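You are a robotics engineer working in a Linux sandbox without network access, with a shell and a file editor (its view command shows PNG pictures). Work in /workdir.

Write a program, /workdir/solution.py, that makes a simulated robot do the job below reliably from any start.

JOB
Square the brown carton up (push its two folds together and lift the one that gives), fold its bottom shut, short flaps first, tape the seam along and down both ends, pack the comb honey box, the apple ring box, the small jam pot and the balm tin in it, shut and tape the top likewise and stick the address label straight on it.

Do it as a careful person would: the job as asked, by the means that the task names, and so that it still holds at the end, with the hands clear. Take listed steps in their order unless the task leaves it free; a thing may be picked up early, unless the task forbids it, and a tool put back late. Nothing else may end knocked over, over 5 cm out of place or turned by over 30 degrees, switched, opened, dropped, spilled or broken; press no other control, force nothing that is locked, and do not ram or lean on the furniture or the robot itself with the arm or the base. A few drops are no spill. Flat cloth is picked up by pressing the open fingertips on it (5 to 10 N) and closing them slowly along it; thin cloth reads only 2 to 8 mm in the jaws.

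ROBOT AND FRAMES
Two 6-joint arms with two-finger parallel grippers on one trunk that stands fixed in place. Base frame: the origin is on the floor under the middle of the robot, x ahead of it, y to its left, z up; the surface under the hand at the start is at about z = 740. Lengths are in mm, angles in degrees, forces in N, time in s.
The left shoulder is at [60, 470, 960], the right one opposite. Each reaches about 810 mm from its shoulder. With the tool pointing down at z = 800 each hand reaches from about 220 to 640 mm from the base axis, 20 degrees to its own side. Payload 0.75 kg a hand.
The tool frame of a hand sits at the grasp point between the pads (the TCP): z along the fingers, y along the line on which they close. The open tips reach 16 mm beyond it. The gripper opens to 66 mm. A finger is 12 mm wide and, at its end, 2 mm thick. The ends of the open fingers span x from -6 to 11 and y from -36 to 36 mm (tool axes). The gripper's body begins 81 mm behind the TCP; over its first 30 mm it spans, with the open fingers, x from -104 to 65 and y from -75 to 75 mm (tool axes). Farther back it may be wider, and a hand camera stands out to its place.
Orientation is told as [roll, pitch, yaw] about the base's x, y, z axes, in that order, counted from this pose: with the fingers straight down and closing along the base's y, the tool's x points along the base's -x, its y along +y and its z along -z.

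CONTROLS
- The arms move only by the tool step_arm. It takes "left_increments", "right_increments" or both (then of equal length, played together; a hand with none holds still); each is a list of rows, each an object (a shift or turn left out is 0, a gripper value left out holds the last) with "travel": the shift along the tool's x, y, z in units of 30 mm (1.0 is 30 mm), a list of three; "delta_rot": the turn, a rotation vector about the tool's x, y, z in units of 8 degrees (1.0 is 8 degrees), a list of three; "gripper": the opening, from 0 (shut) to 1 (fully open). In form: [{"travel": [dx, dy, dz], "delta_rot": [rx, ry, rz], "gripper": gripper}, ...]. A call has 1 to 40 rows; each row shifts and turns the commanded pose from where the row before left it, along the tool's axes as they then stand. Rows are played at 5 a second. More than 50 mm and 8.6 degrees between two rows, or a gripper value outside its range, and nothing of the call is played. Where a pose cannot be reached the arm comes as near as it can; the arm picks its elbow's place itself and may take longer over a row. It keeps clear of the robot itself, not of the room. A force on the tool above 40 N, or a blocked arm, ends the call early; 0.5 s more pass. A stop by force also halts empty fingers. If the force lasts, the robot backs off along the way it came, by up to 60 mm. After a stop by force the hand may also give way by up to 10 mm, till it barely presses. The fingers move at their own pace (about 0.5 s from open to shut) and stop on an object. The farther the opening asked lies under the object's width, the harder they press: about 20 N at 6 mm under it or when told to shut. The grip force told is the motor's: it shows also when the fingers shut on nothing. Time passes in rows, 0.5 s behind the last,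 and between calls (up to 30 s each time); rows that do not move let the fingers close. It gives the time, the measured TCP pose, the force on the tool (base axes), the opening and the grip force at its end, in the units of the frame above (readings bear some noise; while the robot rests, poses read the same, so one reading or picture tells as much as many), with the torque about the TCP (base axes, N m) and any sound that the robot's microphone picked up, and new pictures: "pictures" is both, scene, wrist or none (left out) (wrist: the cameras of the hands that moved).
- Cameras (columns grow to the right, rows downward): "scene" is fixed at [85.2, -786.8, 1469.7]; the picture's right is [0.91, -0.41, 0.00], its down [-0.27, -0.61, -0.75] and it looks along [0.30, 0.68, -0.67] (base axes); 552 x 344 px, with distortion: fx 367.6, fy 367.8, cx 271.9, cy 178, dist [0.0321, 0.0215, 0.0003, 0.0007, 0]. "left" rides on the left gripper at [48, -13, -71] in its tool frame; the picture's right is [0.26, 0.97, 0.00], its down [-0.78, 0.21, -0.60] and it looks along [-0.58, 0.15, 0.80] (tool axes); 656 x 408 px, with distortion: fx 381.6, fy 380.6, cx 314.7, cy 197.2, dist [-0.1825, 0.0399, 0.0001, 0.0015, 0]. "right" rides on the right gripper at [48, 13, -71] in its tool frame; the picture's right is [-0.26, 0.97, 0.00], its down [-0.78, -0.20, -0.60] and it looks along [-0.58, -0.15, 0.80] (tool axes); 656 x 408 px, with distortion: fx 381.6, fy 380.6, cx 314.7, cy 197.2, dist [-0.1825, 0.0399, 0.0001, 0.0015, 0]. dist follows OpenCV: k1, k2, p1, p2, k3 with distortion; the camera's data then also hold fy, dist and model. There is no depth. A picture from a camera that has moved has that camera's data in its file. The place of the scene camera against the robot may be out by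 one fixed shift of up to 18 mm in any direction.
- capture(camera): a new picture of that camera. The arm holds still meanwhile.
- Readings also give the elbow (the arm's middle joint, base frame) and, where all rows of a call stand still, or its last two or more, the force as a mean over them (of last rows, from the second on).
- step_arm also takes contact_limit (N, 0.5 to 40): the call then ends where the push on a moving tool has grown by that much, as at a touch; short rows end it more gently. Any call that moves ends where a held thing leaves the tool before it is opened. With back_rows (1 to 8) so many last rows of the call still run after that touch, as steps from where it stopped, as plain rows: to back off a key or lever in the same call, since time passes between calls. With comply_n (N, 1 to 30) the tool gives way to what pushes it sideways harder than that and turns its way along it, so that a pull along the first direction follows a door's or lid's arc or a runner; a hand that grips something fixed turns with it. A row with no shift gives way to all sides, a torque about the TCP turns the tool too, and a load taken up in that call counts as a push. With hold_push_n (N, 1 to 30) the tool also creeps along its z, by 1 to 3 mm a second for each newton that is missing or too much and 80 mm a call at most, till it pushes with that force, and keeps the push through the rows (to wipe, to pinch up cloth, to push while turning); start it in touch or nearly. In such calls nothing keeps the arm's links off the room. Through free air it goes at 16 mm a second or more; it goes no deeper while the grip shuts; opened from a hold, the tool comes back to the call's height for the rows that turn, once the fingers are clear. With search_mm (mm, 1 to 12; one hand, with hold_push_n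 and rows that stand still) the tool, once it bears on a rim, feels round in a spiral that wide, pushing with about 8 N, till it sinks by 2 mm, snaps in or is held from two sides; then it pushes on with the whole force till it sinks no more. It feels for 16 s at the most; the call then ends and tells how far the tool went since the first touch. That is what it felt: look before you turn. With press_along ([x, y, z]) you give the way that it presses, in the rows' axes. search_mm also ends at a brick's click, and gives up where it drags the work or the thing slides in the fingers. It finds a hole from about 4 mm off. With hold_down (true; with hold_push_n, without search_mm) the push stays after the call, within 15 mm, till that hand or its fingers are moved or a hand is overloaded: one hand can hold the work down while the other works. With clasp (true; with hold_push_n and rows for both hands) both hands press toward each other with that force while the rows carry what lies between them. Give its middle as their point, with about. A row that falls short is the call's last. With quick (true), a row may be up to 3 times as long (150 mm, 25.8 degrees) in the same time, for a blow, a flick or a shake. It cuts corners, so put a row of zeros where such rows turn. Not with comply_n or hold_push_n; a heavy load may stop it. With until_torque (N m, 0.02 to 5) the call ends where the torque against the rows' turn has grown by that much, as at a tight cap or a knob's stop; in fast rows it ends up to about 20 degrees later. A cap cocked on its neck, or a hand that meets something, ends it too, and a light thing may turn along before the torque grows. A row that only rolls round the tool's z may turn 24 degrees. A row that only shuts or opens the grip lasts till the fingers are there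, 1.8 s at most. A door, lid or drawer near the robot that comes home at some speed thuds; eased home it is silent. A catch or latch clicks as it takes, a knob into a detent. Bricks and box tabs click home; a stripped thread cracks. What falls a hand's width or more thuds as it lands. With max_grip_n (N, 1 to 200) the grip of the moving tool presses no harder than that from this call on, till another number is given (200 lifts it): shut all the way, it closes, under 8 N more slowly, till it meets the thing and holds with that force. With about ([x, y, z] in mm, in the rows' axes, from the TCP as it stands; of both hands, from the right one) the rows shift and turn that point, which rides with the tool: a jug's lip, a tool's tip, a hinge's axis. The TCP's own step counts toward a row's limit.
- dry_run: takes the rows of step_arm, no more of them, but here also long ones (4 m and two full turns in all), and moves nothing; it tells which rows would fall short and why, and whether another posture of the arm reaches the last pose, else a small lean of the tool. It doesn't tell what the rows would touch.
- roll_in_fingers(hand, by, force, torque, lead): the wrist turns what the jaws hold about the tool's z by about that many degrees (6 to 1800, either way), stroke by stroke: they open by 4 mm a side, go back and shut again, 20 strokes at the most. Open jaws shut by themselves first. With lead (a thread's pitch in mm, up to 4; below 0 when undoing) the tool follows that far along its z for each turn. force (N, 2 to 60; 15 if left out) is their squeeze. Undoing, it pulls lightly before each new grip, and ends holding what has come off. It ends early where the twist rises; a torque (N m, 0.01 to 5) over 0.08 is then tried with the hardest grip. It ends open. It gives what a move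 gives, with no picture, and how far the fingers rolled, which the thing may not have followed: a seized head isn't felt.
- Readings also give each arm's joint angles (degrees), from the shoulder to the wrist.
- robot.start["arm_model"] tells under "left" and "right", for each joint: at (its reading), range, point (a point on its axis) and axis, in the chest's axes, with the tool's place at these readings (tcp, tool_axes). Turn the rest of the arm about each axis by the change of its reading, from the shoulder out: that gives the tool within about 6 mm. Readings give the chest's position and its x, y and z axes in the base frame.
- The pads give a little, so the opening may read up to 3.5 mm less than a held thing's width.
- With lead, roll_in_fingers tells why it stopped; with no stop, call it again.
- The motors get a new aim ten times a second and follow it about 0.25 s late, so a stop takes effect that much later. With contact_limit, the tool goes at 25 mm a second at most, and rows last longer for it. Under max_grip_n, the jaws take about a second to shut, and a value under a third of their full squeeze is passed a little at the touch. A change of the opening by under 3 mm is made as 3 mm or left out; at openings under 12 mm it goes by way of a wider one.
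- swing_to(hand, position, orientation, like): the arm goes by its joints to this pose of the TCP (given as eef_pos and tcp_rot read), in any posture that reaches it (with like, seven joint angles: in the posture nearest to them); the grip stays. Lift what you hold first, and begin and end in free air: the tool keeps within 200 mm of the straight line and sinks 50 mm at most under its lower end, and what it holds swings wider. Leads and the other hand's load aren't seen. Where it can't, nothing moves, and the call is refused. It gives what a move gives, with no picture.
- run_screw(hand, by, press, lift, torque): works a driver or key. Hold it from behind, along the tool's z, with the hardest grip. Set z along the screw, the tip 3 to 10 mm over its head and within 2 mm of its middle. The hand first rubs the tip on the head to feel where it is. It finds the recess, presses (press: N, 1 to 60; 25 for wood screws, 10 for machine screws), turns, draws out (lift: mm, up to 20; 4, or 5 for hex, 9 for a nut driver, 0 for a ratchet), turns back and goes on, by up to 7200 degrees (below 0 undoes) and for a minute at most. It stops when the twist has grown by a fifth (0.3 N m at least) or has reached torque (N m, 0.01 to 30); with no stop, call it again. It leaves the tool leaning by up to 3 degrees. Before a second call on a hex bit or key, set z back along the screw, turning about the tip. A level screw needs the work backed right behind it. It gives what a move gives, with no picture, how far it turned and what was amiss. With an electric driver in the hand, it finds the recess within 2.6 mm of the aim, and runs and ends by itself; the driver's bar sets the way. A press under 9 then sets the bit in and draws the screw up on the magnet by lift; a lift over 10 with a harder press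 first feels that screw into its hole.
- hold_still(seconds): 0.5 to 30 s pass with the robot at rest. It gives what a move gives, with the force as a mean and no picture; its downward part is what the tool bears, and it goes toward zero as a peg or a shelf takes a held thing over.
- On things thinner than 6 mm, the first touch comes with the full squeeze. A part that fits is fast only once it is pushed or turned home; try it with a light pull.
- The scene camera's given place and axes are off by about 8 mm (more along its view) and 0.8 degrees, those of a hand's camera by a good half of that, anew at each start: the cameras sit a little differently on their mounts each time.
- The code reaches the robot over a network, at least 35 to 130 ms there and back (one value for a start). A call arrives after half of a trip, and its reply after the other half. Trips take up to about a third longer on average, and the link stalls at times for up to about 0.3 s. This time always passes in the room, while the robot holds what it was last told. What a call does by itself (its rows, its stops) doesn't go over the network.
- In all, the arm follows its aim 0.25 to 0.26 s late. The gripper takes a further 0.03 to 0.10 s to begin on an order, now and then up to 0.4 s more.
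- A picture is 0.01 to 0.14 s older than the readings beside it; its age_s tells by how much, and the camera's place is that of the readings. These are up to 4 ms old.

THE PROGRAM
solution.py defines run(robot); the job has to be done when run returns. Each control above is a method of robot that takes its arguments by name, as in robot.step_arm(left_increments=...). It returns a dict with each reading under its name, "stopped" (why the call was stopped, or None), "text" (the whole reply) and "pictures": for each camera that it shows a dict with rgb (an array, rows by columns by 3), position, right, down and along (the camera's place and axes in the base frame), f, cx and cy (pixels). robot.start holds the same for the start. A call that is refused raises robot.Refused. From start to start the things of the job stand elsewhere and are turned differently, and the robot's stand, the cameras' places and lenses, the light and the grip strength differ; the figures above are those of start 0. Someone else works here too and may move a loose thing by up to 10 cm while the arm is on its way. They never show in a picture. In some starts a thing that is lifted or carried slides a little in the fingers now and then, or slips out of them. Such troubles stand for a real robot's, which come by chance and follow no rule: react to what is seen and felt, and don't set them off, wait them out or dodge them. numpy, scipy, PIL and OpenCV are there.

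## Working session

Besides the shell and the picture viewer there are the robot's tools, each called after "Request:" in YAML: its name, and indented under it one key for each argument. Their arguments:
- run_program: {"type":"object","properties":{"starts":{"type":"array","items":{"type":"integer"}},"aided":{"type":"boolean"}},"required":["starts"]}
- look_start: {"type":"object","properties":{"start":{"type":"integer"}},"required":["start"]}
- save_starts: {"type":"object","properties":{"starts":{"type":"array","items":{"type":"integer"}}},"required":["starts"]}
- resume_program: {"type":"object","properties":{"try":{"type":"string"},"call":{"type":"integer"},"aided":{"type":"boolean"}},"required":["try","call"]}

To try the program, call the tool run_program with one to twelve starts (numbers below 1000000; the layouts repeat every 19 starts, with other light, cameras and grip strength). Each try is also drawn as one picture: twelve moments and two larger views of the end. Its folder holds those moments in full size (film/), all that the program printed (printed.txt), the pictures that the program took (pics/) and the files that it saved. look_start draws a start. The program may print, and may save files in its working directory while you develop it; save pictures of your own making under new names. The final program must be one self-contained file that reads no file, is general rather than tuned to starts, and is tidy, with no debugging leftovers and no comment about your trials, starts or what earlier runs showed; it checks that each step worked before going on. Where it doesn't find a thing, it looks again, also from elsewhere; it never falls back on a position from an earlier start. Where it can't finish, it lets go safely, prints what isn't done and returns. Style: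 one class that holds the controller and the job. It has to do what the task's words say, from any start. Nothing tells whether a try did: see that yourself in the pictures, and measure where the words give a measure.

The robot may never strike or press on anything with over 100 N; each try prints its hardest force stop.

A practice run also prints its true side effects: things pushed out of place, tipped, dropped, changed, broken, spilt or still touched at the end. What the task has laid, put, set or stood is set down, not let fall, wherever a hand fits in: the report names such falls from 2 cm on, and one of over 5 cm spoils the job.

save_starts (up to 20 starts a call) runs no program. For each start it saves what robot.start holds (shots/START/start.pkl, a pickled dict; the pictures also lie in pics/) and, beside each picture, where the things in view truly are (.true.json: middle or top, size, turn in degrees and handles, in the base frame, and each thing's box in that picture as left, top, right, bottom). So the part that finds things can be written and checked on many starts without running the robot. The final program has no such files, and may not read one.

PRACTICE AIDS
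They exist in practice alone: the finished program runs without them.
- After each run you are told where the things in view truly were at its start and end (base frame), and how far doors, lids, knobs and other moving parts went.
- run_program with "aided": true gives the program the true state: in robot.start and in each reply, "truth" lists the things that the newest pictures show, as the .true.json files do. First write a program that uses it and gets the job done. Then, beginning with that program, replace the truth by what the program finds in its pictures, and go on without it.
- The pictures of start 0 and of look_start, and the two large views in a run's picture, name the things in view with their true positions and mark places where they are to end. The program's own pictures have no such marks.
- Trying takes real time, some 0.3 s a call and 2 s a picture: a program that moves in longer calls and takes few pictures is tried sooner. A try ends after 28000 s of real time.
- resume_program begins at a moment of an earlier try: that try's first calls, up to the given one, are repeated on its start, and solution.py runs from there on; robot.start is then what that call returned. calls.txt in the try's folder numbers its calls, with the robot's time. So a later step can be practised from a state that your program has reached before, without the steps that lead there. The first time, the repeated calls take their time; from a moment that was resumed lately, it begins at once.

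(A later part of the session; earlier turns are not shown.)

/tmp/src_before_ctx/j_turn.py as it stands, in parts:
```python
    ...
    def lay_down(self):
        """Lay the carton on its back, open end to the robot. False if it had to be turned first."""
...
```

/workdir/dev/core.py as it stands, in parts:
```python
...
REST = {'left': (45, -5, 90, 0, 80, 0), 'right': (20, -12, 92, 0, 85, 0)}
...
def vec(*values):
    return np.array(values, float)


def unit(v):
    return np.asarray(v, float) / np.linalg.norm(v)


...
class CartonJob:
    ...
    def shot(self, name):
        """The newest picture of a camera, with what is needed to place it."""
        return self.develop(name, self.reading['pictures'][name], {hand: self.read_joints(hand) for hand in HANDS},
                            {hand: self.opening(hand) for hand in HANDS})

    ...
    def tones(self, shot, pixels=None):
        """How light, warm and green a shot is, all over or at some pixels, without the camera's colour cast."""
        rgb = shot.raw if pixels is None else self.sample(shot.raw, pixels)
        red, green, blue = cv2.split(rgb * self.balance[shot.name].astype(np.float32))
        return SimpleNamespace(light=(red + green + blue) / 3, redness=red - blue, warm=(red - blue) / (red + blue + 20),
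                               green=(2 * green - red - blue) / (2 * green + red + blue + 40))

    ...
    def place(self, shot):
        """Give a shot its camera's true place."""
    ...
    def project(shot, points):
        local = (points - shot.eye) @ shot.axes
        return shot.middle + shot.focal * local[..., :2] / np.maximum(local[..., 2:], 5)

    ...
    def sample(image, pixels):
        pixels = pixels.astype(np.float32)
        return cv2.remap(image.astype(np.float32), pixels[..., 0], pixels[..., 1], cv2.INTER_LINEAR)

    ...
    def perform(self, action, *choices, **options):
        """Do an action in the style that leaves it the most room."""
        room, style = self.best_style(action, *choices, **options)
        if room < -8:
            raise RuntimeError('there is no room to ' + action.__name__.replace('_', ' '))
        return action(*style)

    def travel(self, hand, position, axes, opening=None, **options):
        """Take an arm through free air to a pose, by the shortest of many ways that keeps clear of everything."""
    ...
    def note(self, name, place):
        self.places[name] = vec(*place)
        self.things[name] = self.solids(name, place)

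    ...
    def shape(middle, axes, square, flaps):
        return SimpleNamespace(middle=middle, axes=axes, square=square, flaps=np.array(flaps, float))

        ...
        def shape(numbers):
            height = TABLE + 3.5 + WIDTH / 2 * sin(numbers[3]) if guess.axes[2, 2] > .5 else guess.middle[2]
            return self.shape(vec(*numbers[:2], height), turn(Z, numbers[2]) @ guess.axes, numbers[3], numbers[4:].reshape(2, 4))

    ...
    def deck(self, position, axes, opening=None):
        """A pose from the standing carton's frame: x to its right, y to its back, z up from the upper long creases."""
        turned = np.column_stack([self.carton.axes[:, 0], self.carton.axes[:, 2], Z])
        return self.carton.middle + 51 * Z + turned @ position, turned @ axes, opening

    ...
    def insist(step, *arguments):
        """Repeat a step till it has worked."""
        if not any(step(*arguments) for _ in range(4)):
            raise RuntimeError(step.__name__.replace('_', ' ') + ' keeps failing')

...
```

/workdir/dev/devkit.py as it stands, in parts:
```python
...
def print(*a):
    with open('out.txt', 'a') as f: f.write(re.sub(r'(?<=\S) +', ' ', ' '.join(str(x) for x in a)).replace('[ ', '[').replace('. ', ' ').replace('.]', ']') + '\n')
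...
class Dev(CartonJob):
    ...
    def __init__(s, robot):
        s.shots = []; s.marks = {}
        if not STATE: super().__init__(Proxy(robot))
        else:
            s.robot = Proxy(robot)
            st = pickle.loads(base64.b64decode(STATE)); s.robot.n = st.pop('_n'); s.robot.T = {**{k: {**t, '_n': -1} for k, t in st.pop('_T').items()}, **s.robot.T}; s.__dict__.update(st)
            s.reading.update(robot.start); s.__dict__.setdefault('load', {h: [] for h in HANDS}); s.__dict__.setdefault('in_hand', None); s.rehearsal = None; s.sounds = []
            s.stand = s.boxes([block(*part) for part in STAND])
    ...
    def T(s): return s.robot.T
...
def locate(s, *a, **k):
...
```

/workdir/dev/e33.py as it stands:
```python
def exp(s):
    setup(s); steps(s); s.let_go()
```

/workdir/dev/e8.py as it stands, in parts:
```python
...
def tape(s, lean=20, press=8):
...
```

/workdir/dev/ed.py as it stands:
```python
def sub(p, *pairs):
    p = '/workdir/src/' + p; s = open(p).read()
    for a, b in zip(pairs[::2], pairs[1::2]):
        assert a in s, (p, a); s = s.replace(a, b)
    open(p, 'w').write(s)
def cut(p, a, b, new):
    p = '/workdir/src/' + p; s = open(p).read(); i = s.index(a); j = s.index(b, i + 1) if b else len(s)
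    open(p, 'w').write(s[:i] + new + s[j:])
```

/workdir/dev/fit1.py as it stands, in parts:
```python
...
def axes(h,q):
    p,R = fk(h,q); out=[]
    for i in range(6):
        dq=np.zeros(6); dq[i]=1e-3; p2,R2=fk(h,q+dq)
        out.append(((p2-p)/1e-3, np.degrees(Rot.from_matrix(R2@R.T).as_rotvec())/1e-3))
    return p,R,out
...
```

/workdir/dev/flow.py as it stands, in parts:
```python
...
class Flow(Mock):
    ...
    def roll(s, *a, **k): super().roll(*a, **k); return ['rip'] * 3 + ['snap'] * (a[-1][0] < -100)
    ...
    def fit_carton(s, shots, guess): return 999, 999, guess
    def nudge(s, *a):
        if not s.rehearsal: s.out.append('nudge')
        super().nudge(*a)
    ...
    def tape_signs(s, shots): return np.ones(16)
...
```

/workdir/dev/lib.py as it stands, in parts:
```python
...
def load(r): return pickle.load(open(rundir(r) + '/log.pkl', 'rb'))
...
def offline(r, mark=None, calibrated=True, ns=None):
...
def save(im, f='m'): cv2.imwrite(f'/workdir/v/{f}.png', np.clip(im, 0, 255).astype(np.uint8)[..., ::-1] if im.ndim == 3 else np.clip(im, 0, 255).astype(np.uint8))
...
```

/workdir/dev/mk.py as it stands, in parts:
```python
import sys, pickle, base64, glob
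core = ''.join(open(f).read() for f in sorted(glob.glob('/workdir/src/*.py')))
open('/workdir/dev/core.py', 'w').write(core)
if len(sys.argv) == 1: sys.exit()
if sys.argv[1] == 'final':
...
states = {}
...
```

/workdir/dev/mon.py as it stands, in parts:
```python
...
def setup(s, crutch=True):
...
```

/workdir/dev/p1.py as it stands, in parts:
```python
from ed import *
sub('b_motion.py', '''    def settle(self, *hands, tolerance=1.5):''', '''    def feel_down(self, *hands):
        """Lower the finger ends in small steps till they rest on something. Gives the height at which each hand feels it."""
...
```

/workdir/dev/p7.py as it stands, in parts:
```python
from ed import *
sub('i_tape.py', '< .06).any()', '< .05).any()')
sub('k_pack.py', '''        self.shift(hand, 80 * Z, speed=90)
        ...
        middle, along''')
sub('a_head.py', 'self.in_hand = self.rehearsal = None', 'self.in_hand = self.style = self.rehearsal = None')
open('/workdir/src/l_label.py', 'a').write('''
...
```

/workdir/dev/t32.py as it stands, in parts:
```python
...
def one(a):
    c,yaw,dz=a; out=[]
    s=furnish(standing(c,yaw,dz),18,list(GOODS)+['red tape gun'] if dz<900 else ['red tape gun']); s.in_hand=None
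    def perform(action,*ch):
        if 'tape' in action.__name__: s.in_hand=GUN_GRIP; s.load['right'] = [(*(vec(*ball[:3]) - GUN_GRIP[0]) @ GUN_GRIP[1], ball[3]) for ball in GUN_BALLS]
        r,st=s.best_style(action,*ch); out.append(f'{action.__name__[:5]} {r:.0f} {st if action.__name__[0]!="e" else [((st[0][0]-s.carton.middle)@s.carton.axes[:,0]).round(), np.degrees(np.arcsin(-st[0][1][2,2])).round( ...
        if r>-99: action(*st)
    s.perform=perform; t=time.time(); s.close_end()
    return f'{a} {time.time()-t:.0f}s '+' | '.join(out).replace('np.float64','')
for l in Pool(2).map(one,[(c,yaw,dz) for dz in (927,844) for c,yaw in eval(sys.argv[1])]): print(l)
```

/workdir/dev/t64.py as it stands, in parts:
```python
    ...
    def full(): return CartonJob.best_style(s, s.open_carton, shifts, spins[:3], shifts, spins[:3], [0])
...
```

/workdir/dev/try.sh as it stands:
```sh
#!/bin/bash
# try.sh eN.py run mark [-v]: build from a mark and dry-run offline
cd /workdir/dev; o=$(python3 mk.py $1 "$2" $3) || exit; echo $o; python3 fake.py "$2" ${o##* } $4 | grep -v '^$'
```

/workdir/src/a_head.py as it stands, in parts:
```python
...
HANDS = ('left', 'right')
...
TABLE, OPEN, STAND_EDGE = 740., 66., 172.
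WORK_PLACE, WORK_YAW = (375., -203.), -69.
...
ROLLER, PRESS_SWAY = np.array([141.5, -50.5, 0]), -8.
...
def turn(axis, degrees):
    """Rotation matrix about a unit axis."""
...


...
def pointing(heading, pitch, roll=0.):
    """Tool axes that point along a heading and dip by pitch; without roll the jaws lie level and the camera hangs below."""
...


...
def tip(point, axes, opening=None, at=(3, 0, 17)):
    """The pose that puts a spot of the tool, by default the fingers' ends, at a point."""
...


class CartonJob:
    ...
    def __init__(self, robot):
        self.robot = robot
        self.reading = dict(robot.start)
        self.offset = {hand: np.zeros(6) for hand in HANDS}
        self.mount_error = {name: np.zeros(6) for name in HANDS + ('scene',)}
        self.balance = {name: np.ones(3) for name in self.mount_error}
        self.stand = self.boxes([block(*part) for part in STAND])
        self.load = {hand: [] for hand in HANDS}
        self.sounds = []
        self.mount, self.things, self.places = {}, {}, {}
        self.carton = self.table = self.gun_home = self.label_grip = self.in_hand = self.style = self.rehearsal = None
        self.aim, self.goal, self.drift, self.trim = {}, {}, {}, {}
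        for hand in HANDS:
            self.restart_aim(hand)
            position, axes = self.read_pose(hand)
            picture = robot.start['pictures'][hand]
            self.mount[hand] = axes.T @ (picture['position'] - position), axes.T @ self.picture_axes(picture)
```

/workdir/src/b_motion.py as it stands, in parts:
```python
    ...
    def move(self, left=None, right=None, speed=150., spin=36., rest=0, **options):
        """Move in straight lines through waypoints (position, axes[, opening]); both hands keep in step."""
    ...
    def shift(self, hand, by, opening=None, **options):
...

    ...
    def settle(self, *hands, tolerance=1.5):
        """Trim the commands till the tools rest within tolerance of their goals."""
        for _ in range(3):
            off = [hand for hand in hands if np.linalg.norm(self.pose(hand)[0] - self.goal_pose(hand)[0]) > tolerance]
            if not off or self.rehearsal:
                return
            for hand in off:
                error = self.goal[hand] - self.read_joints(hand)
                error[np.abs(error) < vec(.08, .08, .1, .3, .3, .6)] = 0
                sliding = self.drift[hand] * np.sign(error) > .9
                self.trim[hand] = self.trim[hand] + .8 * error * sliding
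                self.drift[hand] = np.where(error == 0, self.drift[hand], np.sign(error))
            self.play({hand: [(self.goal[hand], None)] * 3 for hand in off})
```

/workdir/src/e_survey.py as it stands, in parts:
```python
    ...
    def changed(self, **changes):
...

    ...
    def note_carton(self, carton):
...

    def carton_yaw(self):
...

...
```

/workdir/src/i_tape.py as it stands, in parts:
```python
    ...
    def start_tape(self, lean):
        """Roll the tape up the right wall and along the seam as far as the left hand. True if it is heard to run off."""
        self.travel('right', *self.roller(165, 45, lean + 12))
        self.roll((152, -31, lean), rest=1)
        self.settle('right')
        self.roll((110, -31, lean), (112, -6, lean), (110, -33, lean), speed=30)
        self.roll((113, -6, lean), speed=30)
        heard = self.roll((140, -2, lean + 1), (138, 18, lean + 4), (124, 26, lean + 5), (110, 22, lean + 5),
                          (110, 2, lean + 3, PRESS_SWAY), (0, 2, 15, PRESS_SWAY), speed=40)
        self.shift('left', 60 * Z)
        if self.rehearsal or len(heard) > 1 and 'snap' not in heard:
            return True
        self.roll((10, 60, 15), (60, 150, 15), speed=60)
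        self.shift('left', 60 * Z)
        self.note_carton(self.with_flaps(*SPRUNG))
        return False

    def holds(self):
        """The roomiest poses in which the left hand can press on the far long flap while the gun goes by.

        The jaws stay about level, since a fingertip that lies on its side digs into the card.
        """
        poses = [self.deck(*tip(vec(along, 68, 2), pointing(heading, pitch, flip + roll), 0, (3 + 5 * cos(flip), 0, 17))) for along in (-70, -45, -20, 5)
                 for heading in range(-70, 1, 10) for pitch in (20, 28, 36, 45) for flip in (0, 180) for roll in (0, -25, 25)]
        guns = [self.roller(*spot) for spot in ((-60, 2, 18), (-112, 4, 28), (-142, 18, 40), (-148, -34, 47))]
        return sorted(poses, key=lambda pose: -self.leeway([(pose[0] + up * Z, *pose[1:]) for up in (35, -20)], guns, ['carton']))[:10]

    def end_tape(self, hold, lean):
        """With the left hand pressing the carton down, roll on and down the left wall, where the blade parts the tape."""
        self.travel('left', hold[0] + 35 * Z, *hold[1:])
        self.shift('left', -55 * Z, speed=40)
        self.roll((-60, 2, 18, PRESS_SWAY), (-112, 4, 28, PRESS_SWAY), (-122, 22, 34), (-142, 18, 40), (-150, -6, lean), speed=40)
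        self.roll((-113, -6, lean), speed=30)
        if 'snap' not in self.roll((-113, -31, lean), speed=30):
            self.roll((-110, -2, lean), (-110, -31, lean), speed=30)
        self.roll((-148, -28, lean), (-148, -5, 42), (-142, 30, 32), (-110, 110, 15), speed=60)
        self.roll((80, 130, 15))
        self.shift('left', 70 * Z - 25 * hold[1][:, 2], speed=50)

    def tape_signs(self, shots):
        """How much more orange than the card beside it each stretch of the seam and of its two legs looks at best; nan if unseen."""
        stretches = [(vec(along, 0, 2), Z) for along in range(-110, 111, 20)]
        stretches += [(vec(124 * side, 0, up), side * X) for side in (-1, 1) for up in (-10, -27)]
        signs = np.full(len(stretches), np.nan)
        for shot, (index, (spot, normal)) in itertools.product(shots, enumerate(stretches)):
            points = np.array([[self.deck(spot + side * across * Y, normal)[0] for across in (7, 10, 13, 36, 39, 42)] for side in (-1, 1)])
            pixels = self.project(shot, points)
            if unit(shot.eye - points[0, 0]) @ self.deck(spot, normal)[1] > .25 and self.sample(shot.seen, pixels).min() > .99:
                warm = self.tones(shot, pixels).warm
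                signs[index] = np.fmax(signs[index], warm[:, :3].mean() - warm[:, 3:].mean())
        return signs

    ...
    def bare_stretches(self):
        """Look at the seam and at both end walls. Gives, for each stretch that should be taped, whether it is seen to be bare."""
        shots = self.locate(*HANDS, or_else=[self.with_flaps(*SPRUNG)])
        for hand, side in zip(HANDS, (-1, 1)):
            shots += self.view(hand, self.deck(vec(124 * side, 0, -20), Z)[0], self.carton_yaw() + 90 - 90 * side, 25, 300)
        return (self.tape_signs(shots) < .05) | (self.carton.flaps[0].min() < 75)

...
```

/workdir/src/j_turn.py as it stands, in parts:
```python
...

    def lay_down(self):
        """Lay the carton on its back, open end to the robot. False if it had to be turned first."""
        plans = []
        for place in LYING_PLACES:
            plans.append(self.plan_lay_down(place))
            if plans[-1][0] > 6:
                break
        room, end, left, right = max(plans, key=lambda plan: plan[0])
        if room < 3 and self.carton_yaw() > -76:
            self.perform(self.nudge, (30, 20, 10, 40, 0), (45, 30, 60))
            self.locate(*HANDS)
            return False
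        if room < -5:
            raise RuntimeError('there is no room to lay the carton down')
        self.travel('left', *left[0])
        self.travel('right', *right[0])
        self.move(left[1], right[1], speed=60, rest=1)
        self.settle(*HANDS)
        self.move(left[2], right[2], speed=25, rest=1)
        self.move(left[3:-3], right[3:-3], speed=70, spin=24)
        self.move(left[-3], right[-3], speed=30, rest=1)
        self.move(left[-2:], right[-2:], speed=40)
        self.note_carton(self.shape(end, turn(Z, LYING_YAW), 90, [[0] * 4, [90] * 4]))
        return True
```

View /workdir/v/m.png

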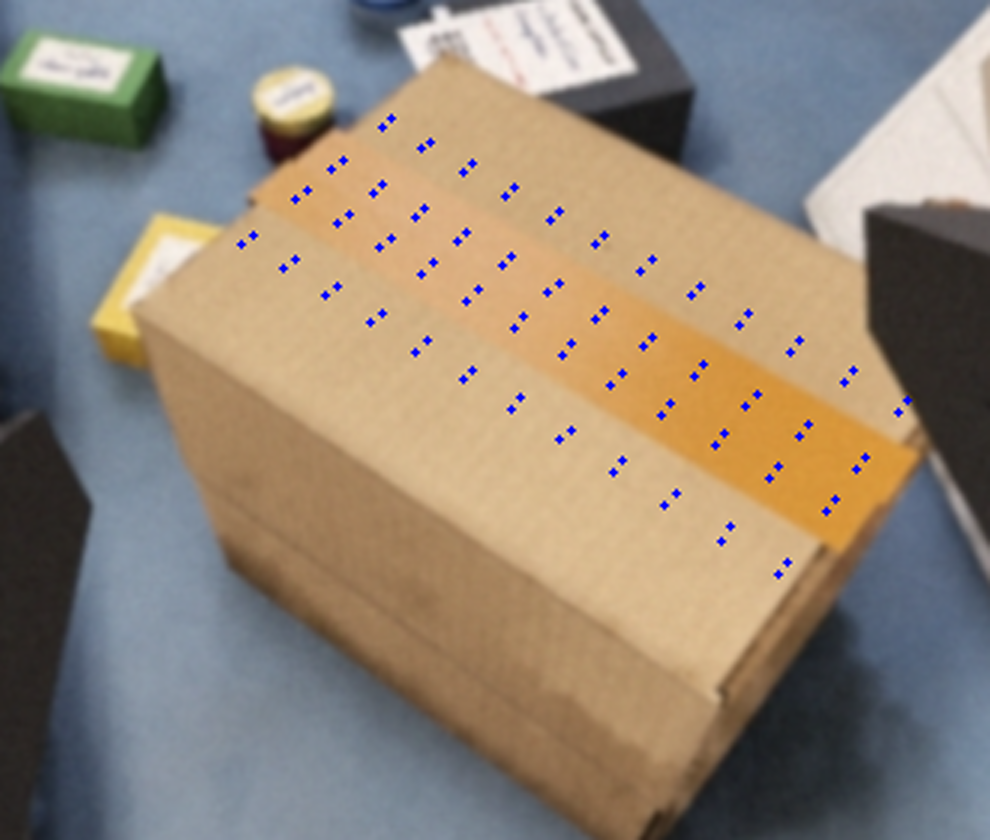

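```bash
cd /workdir/dev && cat > t73.py <<'E'
from lib import *
def signs(s, shot):
    st = [(vec(along, 0, 2), Z) for along in range(-110, 111, 20)] + [(vec(124 * side, 0, up), side * X) for side in (-1, 1) for up in (-10, -27)]
    out = np.full((16, 4), np.nan)
    for i, (spot, normal) in enumerate(st):
        points = np.array([[s.deck(spot + side * across * Y, normal)[0] for across in (7, 10, 13, 36, 39, 42)] for side in (-1, 1)])
        px = s.project(shot, points); c = unit(shot.eye - points[0, 0]) @ s.deck(spot, normal)[1]
        if c > .25 and s.sample(shot.seen, px).min() > .99:
            t = s.tones(shot, px); out[i] = [x[:, :3].mean() - x[:, 3:].mean() for x in (t.warm, t.green, np.log(t.light))] + [c]
    return out
rows = []
for d in sorted(glob.glob('/workdir/runs/06[46]_*') + glob.glob('/workdir/runs/059_*')):
    r = d.split('/')[-1]; D = load(r); M = sorted((pickle.loads(m)['_n'], k) for k, m in D['marks'].items())
    for j, (n, k) in enumerate(M):
        if k.startswith('run_tape') and j + 1 < len(M):
            s, shots, _ = offline(r, M[j + 1][1], ns=range(n + 1, n + 6))
            A = np.array([signs(s, sh) for sh in shots]); best = np.nanmax(A[:, :, 0], axis=0)
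            if np.nanmax(best[:12]) < .2: continue
            for a in A:
                for i in range(16):
                    if not np.isnan(a[i, 0]): rows.append((best[i] > .05 or (r, k, i) == ('064_start52', 'run_tape2', 11), i, *a[i], int(r[-2:])))
            print(r, k, (~np.isnan(A[:, :, 0])).sum(0))
R = np.array(rows); np.save('/tmp/tape.npy', R); np.set_printoptions(precision=3)
print('bare'); print(R[R[:, 0] == 0][:, 1:]); T = R[R[:, 0] == 1]; T = T[np.argsort(T[:, 2] - 3 * T[:, 3])]; print(len(T)); print(T[:25, 1:]); print(np.median(T, axis=0))
E
python3 t73.py 2>&1 | grep -v Warn
```

```text
064_start38 run_tape [3 3 3 3 3 4 3 3 3 3 3 3 2 2 2 1]
064_start39 run_tape [3 3 3 3 3 3 3 3 3 3 3 3 2 2 1 1]
064_start40 run_tape [3 3 3 3 3 3 4 4 3 3 3 3 2 2 2 2]
064_start42 run_tape [3 3 3 3 3 3 4 3 3 3 3 3 1 1 2 1]
064_start42 run_tape2 [3 3 3 3 3 3 4 3 3 3 3 3 1 1 2 2]
064_start42 run_tape3 [3 3 3 3 3 3 3 3 3 3 3 3 1 1 1 1]
064_start45 run_tape [4 4 4 4 4 3 4 4 3 3 3 3 3 3 1 1]
064_start45 run_tape2 [4 4 4 4 4 3 4 3 3 3 3 3 3 3 1 1]
064_start45 run_tape3 [4 4 4 4 4 3 4 4 3 3 3 3 3 3 2 1]
064_start48 run_tape [3 3 3 3 3 3 4 4 3 3 4 4 2 3 2 1]
064_start52 run_tape [3 3 3 3 3 4 4 3 3 3 3 3 1 1 1 1]
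064_start52 run_tape2 [3 3 3 3 3 4 4 3 3 3 3 1 2 2 1 1]
064_start53 run_tape [3 3 3 3 4 4 5 4 4 4 4 4 1 1 1 1]
064_start54 run_tape [3 3 3 3 3 3 2 3 3 4 4 4 1 1 1 1]
bare
[[14.    -0.001 -0.002 -0.024  0.26  42.   ]
 [14.    -0.004 -0.001 -0.008  0.924 42.   ]
 [15.    -0.001  0.002 -0.065  0.903 42.   ]
 [14.    -0.001  0.002 -0.003  0.262 42.   ]
 [15.    -0.001  0.    -0.01   0.252 42.   ]
 [14.     0.005 -0.003 -0.089  0.923 42.   ]
 [15.     0.004  0.003 -0.102  0.902 42.   ]
 [14.    -0.004 -0.001 -0.005  0.921 42.   ]
 [15.    -0.005 -0.001 -0.051  0.9   42.   ]
 [14.    -0.007  0.004 -0.042  0.919 45.   ]
 [15.    -0.008  0.    -0.054  0.898 45.   ]
 [14.    -0.004  0.001 -0.073  0.92  45.   ]
 [15.    -0.01  -0.004 -0.078  0.899 45.   ]
 [14.     0.003 -0.    -0.011  0.256 45.   ]
 [14.    -0.005  0.005 -0.081  0.921 45.   ]
 [15.    -0.008  0.004 -0.083  0.899 45.   ]
 [ 0.    -0.001  0.001  0.009  0.891 52.   ]
 [ 0.    -0.004 -0.002  0.015  0.652 52.   ]
 [ 0.     0.006  0.001  0.01   0.353 52.   ]
 [12.    -0.001  0.002  0.04   0.914 52.   ]
 [14.     0.011  0.001 -0.165  0.917 52.   ]
 [15.    -0.005 -0.004 -0.09   0.895 52.   ]]
611
[[ 9.    -0.003 -0.015  0.075  0.308 52.   ]
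 [10.    -0.001 -0.014  0.049  0.333 38.   ]
 [10.    -0.002 -0.015  0.067  0.326 52.   ]
 [ 9.    -0.004 -0.017  0.052  0.315 38.   ]
 [ 9.     0.006 -0.013  0.052  0.307 52.   ]
 [11.     0.011 -0.012  0.052  0.345 52.   ]
 [10.     0.01  -0.013  0.051  0.326 52.   ]
 [11.     0.009 -0.014  0.043  0.354 38.   ]
 [ 8.     0.004 -0.016  0.062  0.292 52.   ]
 [ 7.     0.014 -0.013  0.037  0.278 52.   ]
 [ 5.     0.024 -0.01   0.038  0.252 52.   ]
 [11.     0.022 -0.011  0.032  0.346 52.   ]
 [ 8.     0.009 -0.016  0.041  0.298 38.   ]
 [ 6.     0.019 -0.013  0.035  0.264 52.   ]
 [ 8.     0.017 -0.014  0.039  0.291 52.   ]
 [10.    -0.001 -0.02   0.065  0.311 48.   ]
 [ 9.    -0.002 -0.021  0.062  0.294 48.   ]
 [ 3.     0.032 -0.011  0.016  0.718 52.   ]
 [10.     0.034 -0.011  0.031  0.318 42.   ]
 [10.     0.033 -0.011  0.03   0.31  42.   ]
 [ 7.     0.034 -0.011  0.015  0.276 52.   ]
 [10.     0.031 -0.012  0.034  0.313 42.   ]
 [11.     0.01  -0.02   0.051  0.33  48.   ]
 [ 7.     0.215  0.049 -0.151  0.251 45.   ]
 [ 7.     0.213  0.048 -0.151  0.255 45.   ]]
[ 1.     6.     0.25   0.021 -0.164  0.693 45.   ]
```

```bash
cd /workdir/dev && cat ../src/g_stand.py && cat ed.py && grep -n "roll" flow.py
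```

```text
    # ---------------------------------------------------------------- standing the carton up

    def deck(self, position, axes, opening=None):
        """A pose from the standing carton's frame: x to its right, y to its back, z up from the upper long creases."""
        turned = np.column_stack([self.carton.axes[:, 0], self.carton.axes[:, 2], Z])
        return self.carton.middle + 51 * Z + turned @ position, turned @ axes, opening

    def plan_stand_up(self):
        """The roomiest way to stand the lying carton on its far end by its upper near flap: room, poses and the carton after it."""
        middle, axes, square = self.carton.middle, self.carton.axes, self.carton.square
        standing = turn(Z, WORK_YAW) @ turn(X, -90)
        slant = 85 * vec(cos(square), 0, sin(square))
        pinch = vec(0, -112, slant[2] + 2)
        foot = 53 if self.carton.flaps[1].min() > 80 else 136
        corners = np.vstack([block((-120, 120), (-136, foot), [0]) + side * (slant + 3 * Z) for side in (-1, 1)])
        end = vec(*WORK_PLACE, TABLE + foot) + standing @ (85 * Z - slant)

        def way(pitch, swing):
            grasp, tilted = frame(turn(Z, swing) @ Y, x=turn(Z, swing) @ X), axes @ turn(X, -pitch)
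            poses = [(middle + axes @ pinch + 11 * Z - back * (tilted @ grasp)[:, 2], tilted @ grasp, OPEN) for back in (60, 0)]
            for share in np.linspace(0, 1, 7):
                turned, centre = blend(tilted, standing, share), middle + (end - middle) * share
                centre[2] = TABLE + 25 * np.sqrt(share) - (corners @ turned.T)[:, 2].min()
                poses.append((centre + turned @ pinch, turned @ grasp, 0))
            return poses + [(end + standing @ pinch - 2 * Z, standing @ grasp, 0)]

        best = -np.inf, None
        for swing, pitch in itertools.product((0, 15, -15, 30, -30, -38, -45), (8, 15, 22, 27)):
            if best[0] < 10:
                poses = way(pitch, swing)
                best = max(best, (self.leeway(None, poses, ['carton']) - max(0, pitch - 22), poses), key=lambda option: option[0])
        return *best, self.changed(middle=end, axes=standing)

    def stand_up(self):
        """Stand the lying carton up, and keep hold of its flap."""
        room, poses, standing = self.plan_stand_up()
        if room < -12:
            raise RuntimeError('there is no room to stand the carton up')
        self.park('left')
        self.travel('right', *poses[0])
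        self.move(right=poses[1], speed=70)
        self.move(right=[(*poses[1][:2], 30), (*poses[2][:2], 16)], speed=60)
        self.grip('right', 0)
        self.move(right=poses[3:-1], speed=90, spin=25)
        self.move(right=poses[-1], speed=35, rest=2)
        self.note_carton(standing)

    def take_by_flap(self, side, tilt):
        """Pinch the standing carton's far or near flap from above."""
        def at(up):
            slant = vec(cos(self.carton.square), sin(self.carton.square), 0)
            return self.deck(side * 87 * slant + (61 + up) * Z, frame(-Z, x=X) @ turn(Y, tilt), OPEN)

        self.travel('right', *at(70))
        self.move(right=at(0), speed=70)
        self.grip('right', 0)

    def hold_upright(self, sides):
        """True if the carton stands and the right hand holds it by a long flap on one of these sides."""
        before = self.carton
        if before.axes[2, 2] > .5:
            self.stand_up()
        else:
            self.perform(self.take_by_flap, sides, (0, 15, -15, 30, -30))
        if self.opening('right') > 1:
            return True
        self.release_flap(before, self.shape(np.r_[WORK_PLACE, before.middle[2]], before.axes, before.square, before.flaps))
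        return False

    def release_flap(self, *or_else):
        self.grip('right', 40)
        position, axes = self.goal_pose('right')
        self.move(right=max(((position + 65 * Z + along * self.carton.axes[:, 0], axes) for along in (0, 30, 60, 90)),
                            key=lambda pose: min(8, self.leeway(right=pose, touch=['carton']))), speed=70)
        self.locate(*HANDS, or_else=or_else)

    def square_up(self):
        """While the right hand holds the back, push the front past square so that it springs back to square."""
        first = self.carton.square
        middle = self.carton.middle + 85 * self.carton.axes @ vec(cos(first), 0, sin(first) - 1)

        def push(square, off=0):
            return tip(middle + self.carton.axes @ vec(-124 - 150 * cos(square) - off, -14, 85 - 150 * sin(square)), pointing(-90, 25), 0)

        self.travel('left', *push(first - 8, 25))
        self.move([push(square) for square in (80, 95, 110, 125)], speed=70, rest=5)
        self.move([push(square) for square in (110, 95, 88)] + [push(88, 30)], speed=60)
        self.shift('left', vec(0, 60, 60))
        self.note_carton(self.changed(middle=middle, square=90))

    def misplaced(self, slack):
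        """How many times the slack, in mm and thirds of a degree, the standing carton is off its work place."""
        return max(np.linalg.norm(self.carton.middle[:2] - WORK_PLACE), 3 * abs(self.carton_yaw() - WORK_YAW)) / slack

    def straighten(self, *slacks):
        """Slide the carton, which the right hand holds by a flap, till it is within the slack of its work place."""
        for slack in slacks:
            self.locate('left')
            if self.misplaced(slack) < 1:
                break
            carton, (position, axes) = self.carton, self.goal_pose('right')
            middle, turned = vec(*WORK_PLACE, carton.middle[2]), turn(Z, WORK_YAW - self.carton_yaw())
            self.move(right=(middle + turned @ (position - carton.middle), turned @ axes), speed=30, spin=10, rest=2)
            self.note_carton(self.changed(middle=middle, axes=turned @ carton.axes))

    def set_upright(self):
        """True once the open carton stands square on its work place."""
        lying, skewed = self.carton.axes[2, 2] > .5, self.carton.square < 78
        if lying or skewed or self.misplaced(17) > 1:
            if not self.hold_upright([1] if skewed else (-1, 1)):
                return False
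            if skewed and not lying:
                self.straighten(45)
            if skewed:
                self.square_up()
            self.straighten(7, 11)
            self.release_flap()
        return self.carton.square >= 78 and self.misplaced(17) <= 1
def sub(p, *pairs):
    p = '/workdir/src/' + p; s = open(p).read()
    for a, b in zip(pairs[::2], pairs[1::2]):
        assert a in s, (p, a); s = s.replace(a, b)
    open(p, 'w').write(s)
def cut(p, a, b, new):
    p = '/workdir/src/' + p; s = open(p).read(); i = s.index(a); j = s.index(b, i + 1) if b else len(s)
    open(p, 'w').write(s[:i] + new + s[j:])
20:    def roll(s, *a, **k): super().roll(*a, **k); return ['rip'] * 3 + ['snap'] * (a[-1][0] < -100)
```

```bash
cd /workdir/dev && cat > x.py <<'E'
from ed import *
sub('i_tape.py',
'''        self.roll((110, -31, lean), (112, -6, lean), (110, -33, lean), speed=30)
        self.roll((113, -6, lean), speed=30)
''', '''        for give in (0, 8, 16):
            if 'rip' in self.roll((110 - give, -31, lean), (112 - give, -6, lean), (110 - give, -33, lean), speed=30):
                break
        self.give = 0 if self.rehearsal else give
        self.roll((113 - give, -6, lean), speed=30)
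''',
'''as far as the left hand. True if it is heard to run off."""''', '''as far as the left hand. True if it is heard to run off.

        A weak grip lets the gun give way, so the roller is pressed deeper till the tape takes.
        """''',
"for up in (35, -20)]", "for up in (35, -24)]",
'''        self.shift('left', -55 * Z, speed=40)
        self.roll((-60, 2, 18, PRESS_SWAY), (-112, 4, 28, PRESS_SWAY), (-122, 22, 34), (-142, 18, 40), (-150, -6, lean), speed=40)
        self.roll((-113, -6, lean), speed=30)
        if 'snap' not in self.roll((-113, -31, lean), speed=30):
            self.roll((-110, -2, lean), (-110, -31, lean), speed=30)
''', '''        self.shift('left', -66 * Z, speed=40)
        self.roll((-60, 2, 18, PRESS_SWAY), (-123, 4, 29, PRESS_SWAY), (-130, 22, 35), (-144, 18, 41), (-150, -3, lean), speed=40)
        wall = -113 + .7 * self.give
        self.roll((-128, -3, lean), (wall, 4 + .7 * self.give, lean), speed=30)
        for deeper, up in ((0, -17), (0, -31), (3, -2), (3, -31)):
            if self.roll((wall + deeper, up, lean), speed=30)[-1:] == ['snap']:
                break
''',
"self.shift('left', 70 * Z - 25", "self.shift('left', 80 * Z - 25",
'''How much more orange than the card beside it each stretch of the seam and of its two legs looks at best; nan if unseen."""''',
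'''How much more orange, or in glare more pink, than the card beside it each stretch of the tape looks at best; nan if unseen."""''',
"normal)[1] > .25 and", "normal)[1] > .4 and",
'''                warm = self.tones(shot, pixels).warm
                signs[index] = np.fmax(signs[index], warm[:, :3].mean() - warm[:, 3:].mean())
''', '''                tone = self.tones(shot, pixels)
                signs[index] = np.fmax(signs[index], max(hue[:, :3].mean() - hue[:, 3:].mean() for hue in (tone.warm, -4 * tone.green)))
''',
"(self.tape_signs(shots) < .05)", "(self.tape_signs(shots) < .035)",
'''        for _ in range(3):
            self.insist(self.run_tape)
            bare = self.bare_stretches()
            if not bare.any():
                return
''', '''        bare = True
        for _ in range(3):
            self.insist(self.run_tape)
            bare = bare & self.bare_stretches()
            if not bare.any():
                return
            if self.carton_yaw() > WORK_YAW + 6:
                self.turn_carton_to(WORK_YAW)
''')
cut('j_turn.py', "    def nudge(", "    def lay_down(", '''    def nudge(self, by, hand, heading, pitch):
        """Turn the carton clockwise by some degrees, by a push on that hand's end of its near (left) or far (right) wall."""
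        about, height = turn(Z, 180 * (hand == 'right')), self.carton.middle[2] + 51 - TABLE

        def at(out):
            return self.deck(*tip(about @ vec(-105, -89 - out, -height / 3), about @ pointing(heading, pitch), 0))

        self.travel(hand, *at(25))
        self.move(**{hand: [at(-5 - 3.4 * by), at(25)]}, speed=30)
        self.note_carton(self.changed(middle=self.carton.middle + about @ self.carton.axes[:, 2] * 2.4 * by, axes=turn(Z, -by) @ self.carton.axes))

    def turn_carton_to(self, yaw):
        """Nudge the standing carton round toward a yaw, if possible with the hand that also brings it nearer to its work place."""
        far = (self.carton.middle[:2] - WORK_PLACE) @ self.carton.axes[:2, 2] > 15
        self.perform(self.nudge, [np.clip(self.carton_yaw() - yaw, 5, 14)], HANDS[::-1] if far else HANDS, (30, 20, 10, 40, 0), (45, 30, 60, 75))
        self.locate(*HANDS)

''')
sub('j_turn.py', '''            self.perform(self.nudge, (30, 20, 10, 40, 0), (45, 30, 60))
            self.locate(*HANDS)
''', '''            self.turn_carton_to(-73)
''')
sub('b_motion.py', "        self.sounds = []\n        self.mount,", "        self.sounds, self.give = [], 0\n        self.mount,") if 0 else 0
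sub('a_head.py', "        self.sounds = []\n", "        self.sounds, self.give = [], 0\n") if 'self.sounds = []' in open('/workdir/src/a_head.py').read() else sub('b_motion.py', "        self.sounds = []\n", "        self.sounds, self.give = [], 0\n")
E
python3 x.py && sed -i 's/s.rehearsal = None; s.sounds = \[\]/s.rehearsal = None; s.sounds = []; s.give = 0/' devkit.py && cat flow.py && grep -n "def locate" -A32 ../src/e_survey.py
```

```text
"""whole flow on the kinematic mock, per layout"""
import os; os.environ['OMP_NUM_THREADS'] = '1'
from mock import *
from multiprocessing import Pool
class Flow(Mock):
    def __init__(s, k):
        super().__init__(); s.jump = False; s.in_hand = None; s.places = {}; s.out = []; L = LAY[k]; s.mount = load('054_start18')['mount']
        s.goal = {h: vec(*SURVEY[h][-1]) for h in HANDS}; s.table = np.float32([[215, -830], [900, -830], [900, 420], [215, 420]])
        for n in PATTERNS:
            t = L.get({'tape gun': 'red tape gun', 'label feeder': 'address label'}.get(n, n))
            if t is None: t = dict(centre=[450, -620, 0], yaw=0) if n == 'tape gun' else dict(centre=[740, -280, 0], yaw=-90)
            p = np.r_[t['centre'][:2], t['yaw'] + 90 * (n in ('label feeder', 'leaflet'))]; s.note(n, p - 107 * turn(Z, p[2])[:, 0] * (n == 'leaflet'))
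        s.note_carton(s.lying(*L['brown carton']['centre'][:2], L['brown carton']['yaw'], 2)); s.gun_home = None
    def look(s, *a): return []
    def shot(s, n): return None
    def sight(s, name, shots, near=None): return 1, s.places[name].copy()
    def drag(s, n, p, d, *a): r = super().drag(n, p, d, *a); s.out.append(f"drag:{n}{d.round()}{np.round(a)}{'' if r else 'NO'}"); return r
    def opening(s, h): return max(2.5, super().opening(h))
    def fit_gun(s, shots): return GUN_GRIP
    def roll(s, *a, **k): super().roll(*a, **k); return ['rip'] * 3 + ['snap'] * (a[-1][0] < -100)
    def feel_down(s, *h):
        r = s.rehearsal; s.rehearsal = True; o = super().feel_down(*h); s.rehearsal = r; return o
    def fit_carton(s, shots, guess): return 999, 999, guess
    def nudge(s, *a):
        if not s.rehearsal: s.out.append('nudge')
        super().nudge(*a)
    def slide_gun(s, p):
        if np.abs(s.places['tape gun'] - p).max() > 12: s.out.append(f'slide{p.round().astype(int)}')
        return super().slide_gun(p)
    def pose(s, h): return s.goal_pose(h)
    def has(s, *a): return True
    def keeps(s, *a): return True
    def tape_signs(s, shots): return np.ones(16)
    def find_things(s): return True
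    def label_on_carton(s, shots): return 1, 0
    def view(s, h, *a):
        r = super().view(h, *a)
        if not r: s.out.append(f'noview:{h}')
        return r
    def grip(s, h, o, **k): return super().grip(h, 22 if o == 0 and sys._getframe(1).f_code.co_name == 'grip_gun' else o, **k)
    def best_style(s, action, *c, **k):
        r = super().best_style(action, *c, **k)
        if r[0] < 3 and sys._getframe(1).f_code.co_name == 'perform': s.out.append(f'{action.__name__}={r[0]:.0f}')
        return r
def one(k):
    cv2.setNumThreads(1); s = Flow(k); t = time.process_time()
    for n in ['square_carton', 'shut_and_tape_bottom', 'turn_carton_over', 'pack_goods', 'shut_and_tape_top', 'put_gun_back', 'label_carton'][:int(os.environ.get('N', 7))]:
        try: getattr(s, n)()
        except RuntimeError as e: s.out.append(f'FAIL {n} {e} {[f.name for f in traceback.extract_tb(e.__traceback__)][2:5]}'); break
        w = ' '.join(x for x in s.worst().split() if int(x.split('=')[-1].split('@')[0]) < -1) if False else s.worst2()
        if w: s.out.append(f'[{n}: {w}]')
    return f'{k}: ' + ' '.join(s.out) + f' {time.process_time() - t:.0f}s'
def worst2(s):
    import re
    return ' '.join(f'{a.strip()}={b}@{c}' for a, b, c in re.findall(r'([^=]+)=(-?\d+)@(\S+)', s.worst()) if int(b) < -4 * ('apart' in a) and not any(x in c for x in ('pick', 'take_', '_gun', 'set_down', 'drag', 'still')))
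Flow.worst2 = worst2
if __name__ == '__main__':
    for o in Pool(2).imap(one, [int(a) for a in sys.argv[1:]] or range(19)): print(o, flush=True)
204:    def locate(self, *hands, or_else=()):
205-        """Look at the carton with all cameras, those of these hands taken to a good view, and note how it is. Gives the shots."""
206-        shots = []
207-        for elevation, enough in ((52, .5), (72, .36)):
208-            for hand in hands:
209-                shots += self.view(hand, self.carton.middle + 20 * Z, 105 if hand == 'left' else -105, elevation, 430)
210-            shots += self.look('scene', *(hand for hand in HANDS if hand not in hands))
211-            if self.recognise(shots, enough, or_else):
212-                return shots
213-        raise RuntimeError('the carton is not as it should be')
214-
215-    def carton_moved(self):
216-        """Look at the carton just before touching it. True if it isn't where the hands were going."""
217-        old = self.carton
218-        agree, in_view, new = self.fit_carton(self.look('scene', *HANDS), old)
219-        if agree > .4 * in_view and np.abs(np.array(self.carton_solids(**vars(new))) - self.things['carton'])[::3].max() < 8:
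220-            return False
221-        self.locate(*HANDS)
222-        return True
```

```bash
cd /workdir/dev && cat > x.py <<'E'
from ed import *
sub('i_tape.py', "self.give = 0 if self.rehearsal else give", "self.give = give")
E
python3 x.py && python3 mk.py && cat > t74.py <<'E'
from flow import *
for k in (14, 3, 8):
  for up in (876, 793):
    for x, y, yaw in ((410, -209, -53), (395, -207, -60), (375, -203, -60), (350, -190, -58)):
        s = Flow(k); s.goal = {h: vec(*REST[h]) for h in HANDS}; s.note('tape gun', vec(430, -640, 10))
        s.note_carton(s.shape(vec(x, y, up), turn(Z, yaw) @ turn(X, -90), 90, [[90] * 4, [0 if up > 800 else 90] * 4])); o = []
        def nudge(*a, s=s):
            o.append(a); Flow.nudge(s, *a)
        bs = s.best_style
        def b(*a, **kw): r = bs(*a, **kw); o.append((round(r[0]), *r[1])); return r
        s.best_style = b
        try: s.turn_carton_to(WORK_YAW)
        except RuntimeError as e: o.append(e)
        print(k, up, x, yaw, o[:1], s.carton.middle.round(), round(s.carton_yaw()), o[-1] if isinstance(o[-1], Exception) else '')
E
python3 t74.py | sed 's/np.float64//g'; python3 flow.py
```

```text
0: nudge lay_label=-0 23s
1: slide[ 480 -635   15] nudge slide[ 485 -576    9] 21s
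2: slide[ 380 -610   15] drag:carton[45.  0.  0.][8.] nudge slide[ 372 -594    0] lay_label=-0 42s
3: drag:carton[45. 30.  0.][0.] nudge 37s
4: slide[ 430 -610   15] nudge slide[ 418 -436   15] lay_label=-0 22s
5: nudge lay_label=-0 25s
6: nudge 21s
7: slide[ 480 -610   15] nudge slide[ 529 -510    0] 22s
8: slide[ 405 -635   15] nudge slide[ 511 -505    5] 24s
9: nudge lay_label=-0 21s
10: slide[ 380 -635    5] nudge slide[ 374 -497    5] lay_label=-0 20s
11: slide[ 380 -610   15] drag:carton[15.  0.  0.][0.] nudge slide[ 380 -512   -6] lay_label=-0 46s
12: slide[ 380 -610   15] drag:carton[45.  0.  0.][0.] nudge slide[ 360 -529   10] lay_label=-0 45s
13: slide[ 380 -610   15] nudge slide[ 392 -476   10] lay_label=-0 22s
14: slide[ 380 -660    5] drag:carton[45.  0.  0.][-8.] nudge slide[ 354 -590   14] lay_label=-0 48s
15: drag:carton[-30.   0.   0.][6.] nudge 37s
16: drag:carton[60. 30.  0.][-13.] nudge drag:comb honey box[ 30. -18.   0.][] lay_label=-0 50s
17: drag:carton[90. 60.  0.][-21.] nudge lay_label=-0 44s
18: nudge lay_label=-0 20sTraceback (most recent call last):
  File "/workdir/dev/t74.py", line 12, in <module>
    try: s.turn_carton_to(WORK_YAW)
         ~~~~~~~~~~~~~~~~^^^^^^^^^^
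  File "/workdir/dev/core.py", line 1649, in turn_carton_to
    self.perform(self.nudge, [np.clip(self.carton_yaw() - yaw, 5, 14)], HANDS[::-1] if far else HANDS, (30, 20, 10, 40, 0), (45, 30, 60, 75))
    ~~~~~~~~~~~~^^^^^^^^^^^^^^^^^^^^^^^^^^^^^^^^^^^^^^^^^^^^^^^^^^^^^^^^^^^^^^^^^^^^^^^^^^^^^^^^^^^^^^^^^^^^^^^^^^^^^^^^^^^^^^^^^^^^^^^^^^^^^
  File "/workdir/dev/core.py", line 800, in perform
    room, style = self.best_style(action, *choices, **options)
                  ~~~~~~~~~~~~~~~^^^^^^^^^^^^^^^^^^^^^^^^^^^^^
  File "/workdir/dev/t74.py", line 10, in b
    def b(*a, **kw): r = bs(*a, **kw); o.append((round(r[0]), *r[1])); return r
                                                 ~~~~~^^^^^^
OverflowError: cannot convert float infinity to integer
```

```bash
cd /workdir/dev && sed -i 's/(round(r\[0\]), \*r\[1\])/(np.round(r[0]), *r[1])/' t74.py && python3 t74.py | sed 's/np.float64//g'
```

```text
14 876 410 -53 [((-inf), (14.0), 'right', 30, 45)] [ 410. -209.  876.] -53 there is no room to nudge
14 876 395 -60 [((18.0), (9.000000000000007), 'left', 20, 45)] [ 414. -196.  876.] -69 
14 876 375 -60 [((15.0), (9.000000000000007), 'left', 30, 45)] [ 394. -192.  876.] -69 
14 876 350 -58 [((16.0), (10.999999999999993), 'left', 30, 45)] [ 350. -190.  876.] -58 the left arm finds no free way to [ 189. -157.  879.]
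14 793 410 -53 [((12.0), (14.0), 'right', 0, 75)] [ 383. -229.  793.] -67 
14 793 395 -60 [((15.0), (9.000000000000007), 'right', 0, 60)] [ 376. -218.  793.] -69 
14 793 375 -60 [((15.0), (9.000000000000007), 'right', 10, 60)] [ 356. -214.  793.] -69 
14 793 350 -58 [((21.0), (10.999999999999993), 'right', 30, 75)] [ 328. -204.  793.] -69 
3 876 410 -53 [((-inf), (14.0), 'right', 30, 45)] [ 410. -209.  876.] -53 there is no room to nudge
3 876 395 -60 [((18.0), (9.000000000000007), 'left', 20, 45)] [ 414. -196.  876.] -69 
3 876 375 -60 [((15.0), (9.000000000000007), 'left', 30, 45)] [ 394. -192.  876.] -69 
3 876 350 -58 [((16.0), (10.999999999999993), 'left', 30, 45)] [ 350. -190.  876.] -58 the left arm finds no free way to [ 189. -157.  879.]
3 793 410 -53 [((12.0), (14.0), 'right', 0, 75)] [ 383. -229.  793.] -67 
3 793 395 -60 [((15.0), (9.000000000000007), 'right', 0, 60)] [ 376. -218.  793.] -69 
3 793 375 -60 [((15.0), (9.000000000000007), 'right', 10, 60)] [ 356. -214.  793.] -69 
3 793 350 -58 [((21.0), (10.999999999999993), 'right', 30, 75)] [ 328. -204.  793.] -69 
8 876 410 -53 [((-inf), (14.0), 'right', 30, 45)] [ 410. -209.  876.] -53 there is no room to nudge
8 876 395 -60 [((18.0), (9.000000000000007), 'left', 20, 45)] [ 414. -196.  876.] -69 
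8 876 375 -60 [((15.0), (9.000000000000007), 'left', 30, 45)] [ 394. -192.  876.] -69 
8 876 350 -58 [((16.0), (10.999999999999993), 'left', 30, 45)] [ 350. -190.  876.] -58 the left arm finds no free way to [ 189. -157.  879.]
8 793 410 -53 [((12.0), (14.0), 'right', 0, 75)] [ 383. -229.  793.] -67 
8 793 395 -60 [((15.0), (9.000000000000007), 'right', 0, 60)] [ 376. -218.  793.] -69 
8 793 375 -60 [((15.0), (9.000000000000007), 'right', 10, 60)] [ 356. -214.  793.] -69 
8 793 350 -58 [((21.0), (10.999999999999993), 'right', 30, 75)] [ 328. -204.  793.] -69 
```

```bash
cd /workdir/dev && cat > x.py <<'E'
from ed import *
sub('j_turn.py', "(30, 20, 10, 40, 0), (45, 30, 60, 75))", "(20, 30, 10, 40, 0, -20), (45, 30, 60, 75, 90))")
E
python3 x.py; python3 mk.py; sed -i 's/for k in (14, 3, 8)/for k in (14,)/; s/(350, -190, -58))/(350, -190, -58), (375, -203, -69), (380, -200, -66), (370, -200, -66))/' t74.py; python3 t74.py | sed 's/np.float64//g'
```

```text
14 876 410 -53 [((14.0), (14.0), 'left', 10, 45)] [ 437. -189.  876.] -67 
14 876 395 -60 [((18.0), (9.000000000000007), 'left', 20, 45)] [ 414. -196.  876.] -69 
14 876 375 -60 [((20.0), (9.000000000000007), 'left', 20, 45)] [ 394. -192.  876.] -69 
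14 876 350 -58 [((21.0), (10.999999999999993), 'left', 20, 45)] [ 372. -176.  876.] -69 
14 876 375 -69 [((18.0), (5.0), 'left', 20, 45)] [ 386. -199.  876.] -74 
14 876 380 -66 [((21.0), (5.0), 'left', 20, 45)] [ 391. -195.  876.] -71 
14 876 370 -66 [((22.0), (5.0), 'left', 20, 45)] [ 381. -195.  876.] -71 
14 793 410 -53 [((11.0), (14.0), 'right', -20, 45)] [ 383. -229.  793.] -67 
14 793 395 -60 [((15.0), (9.000000000000007), 'right', 0, 60)] [ 376. -218.  793.] -69 
14 793 375 -60 [((23.0), (9.000000000000007), 'right', -20, 45)] [ 356. -214.  793.] -69 
14 793 350 -58 [((16.0), (10.999999999999993), 'right', 0, 45)] [ 328. -204.  793.] -69 
14 793 375 -69 [((15.0), (5.0), 'right', 10, 45)] [ 364. -207.  793.] -74 
14 793 380 -66 [((16.0), (5.0), 'right', 0, 45)] [ 369. -205.  793.] -71 
14 793 370 -66 [((13.0), (5.0), 'right', 10, 45)] [ 359. -205.  793.] -71 
```

```bash
cd /workdir/dev && cat > e42.py <<'E'
def exp(s):
    setup(s, False); aim = s.aim_gun; first = []
    def aim_gun():
        first.append(1); return len(first) == 1 or aim()
    s.aim_gun = aim_gun; s.insist(s.run_tape); del s.aim_gun; print(s.bare_stretches().astype(int))
def marked(*a): pass
E
./try.sh mon.py,e42.py 064_start42 aim_gun2 | tail -5; sed -i 's/setup(s); steps/setup(s, False); steps/' e33.py; cat e33.py
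```

```text
/workdir/runs/064_start42 call 142
  tape 100 100 100 100 100 100 100 100 100 100 100 100 100 100 100 100
[0 0 0 0 0 0 0 0 0 0 0 0 0 0 0 0]
def exp(s):
    setup(s, False); steps(s); s.let_go()
```

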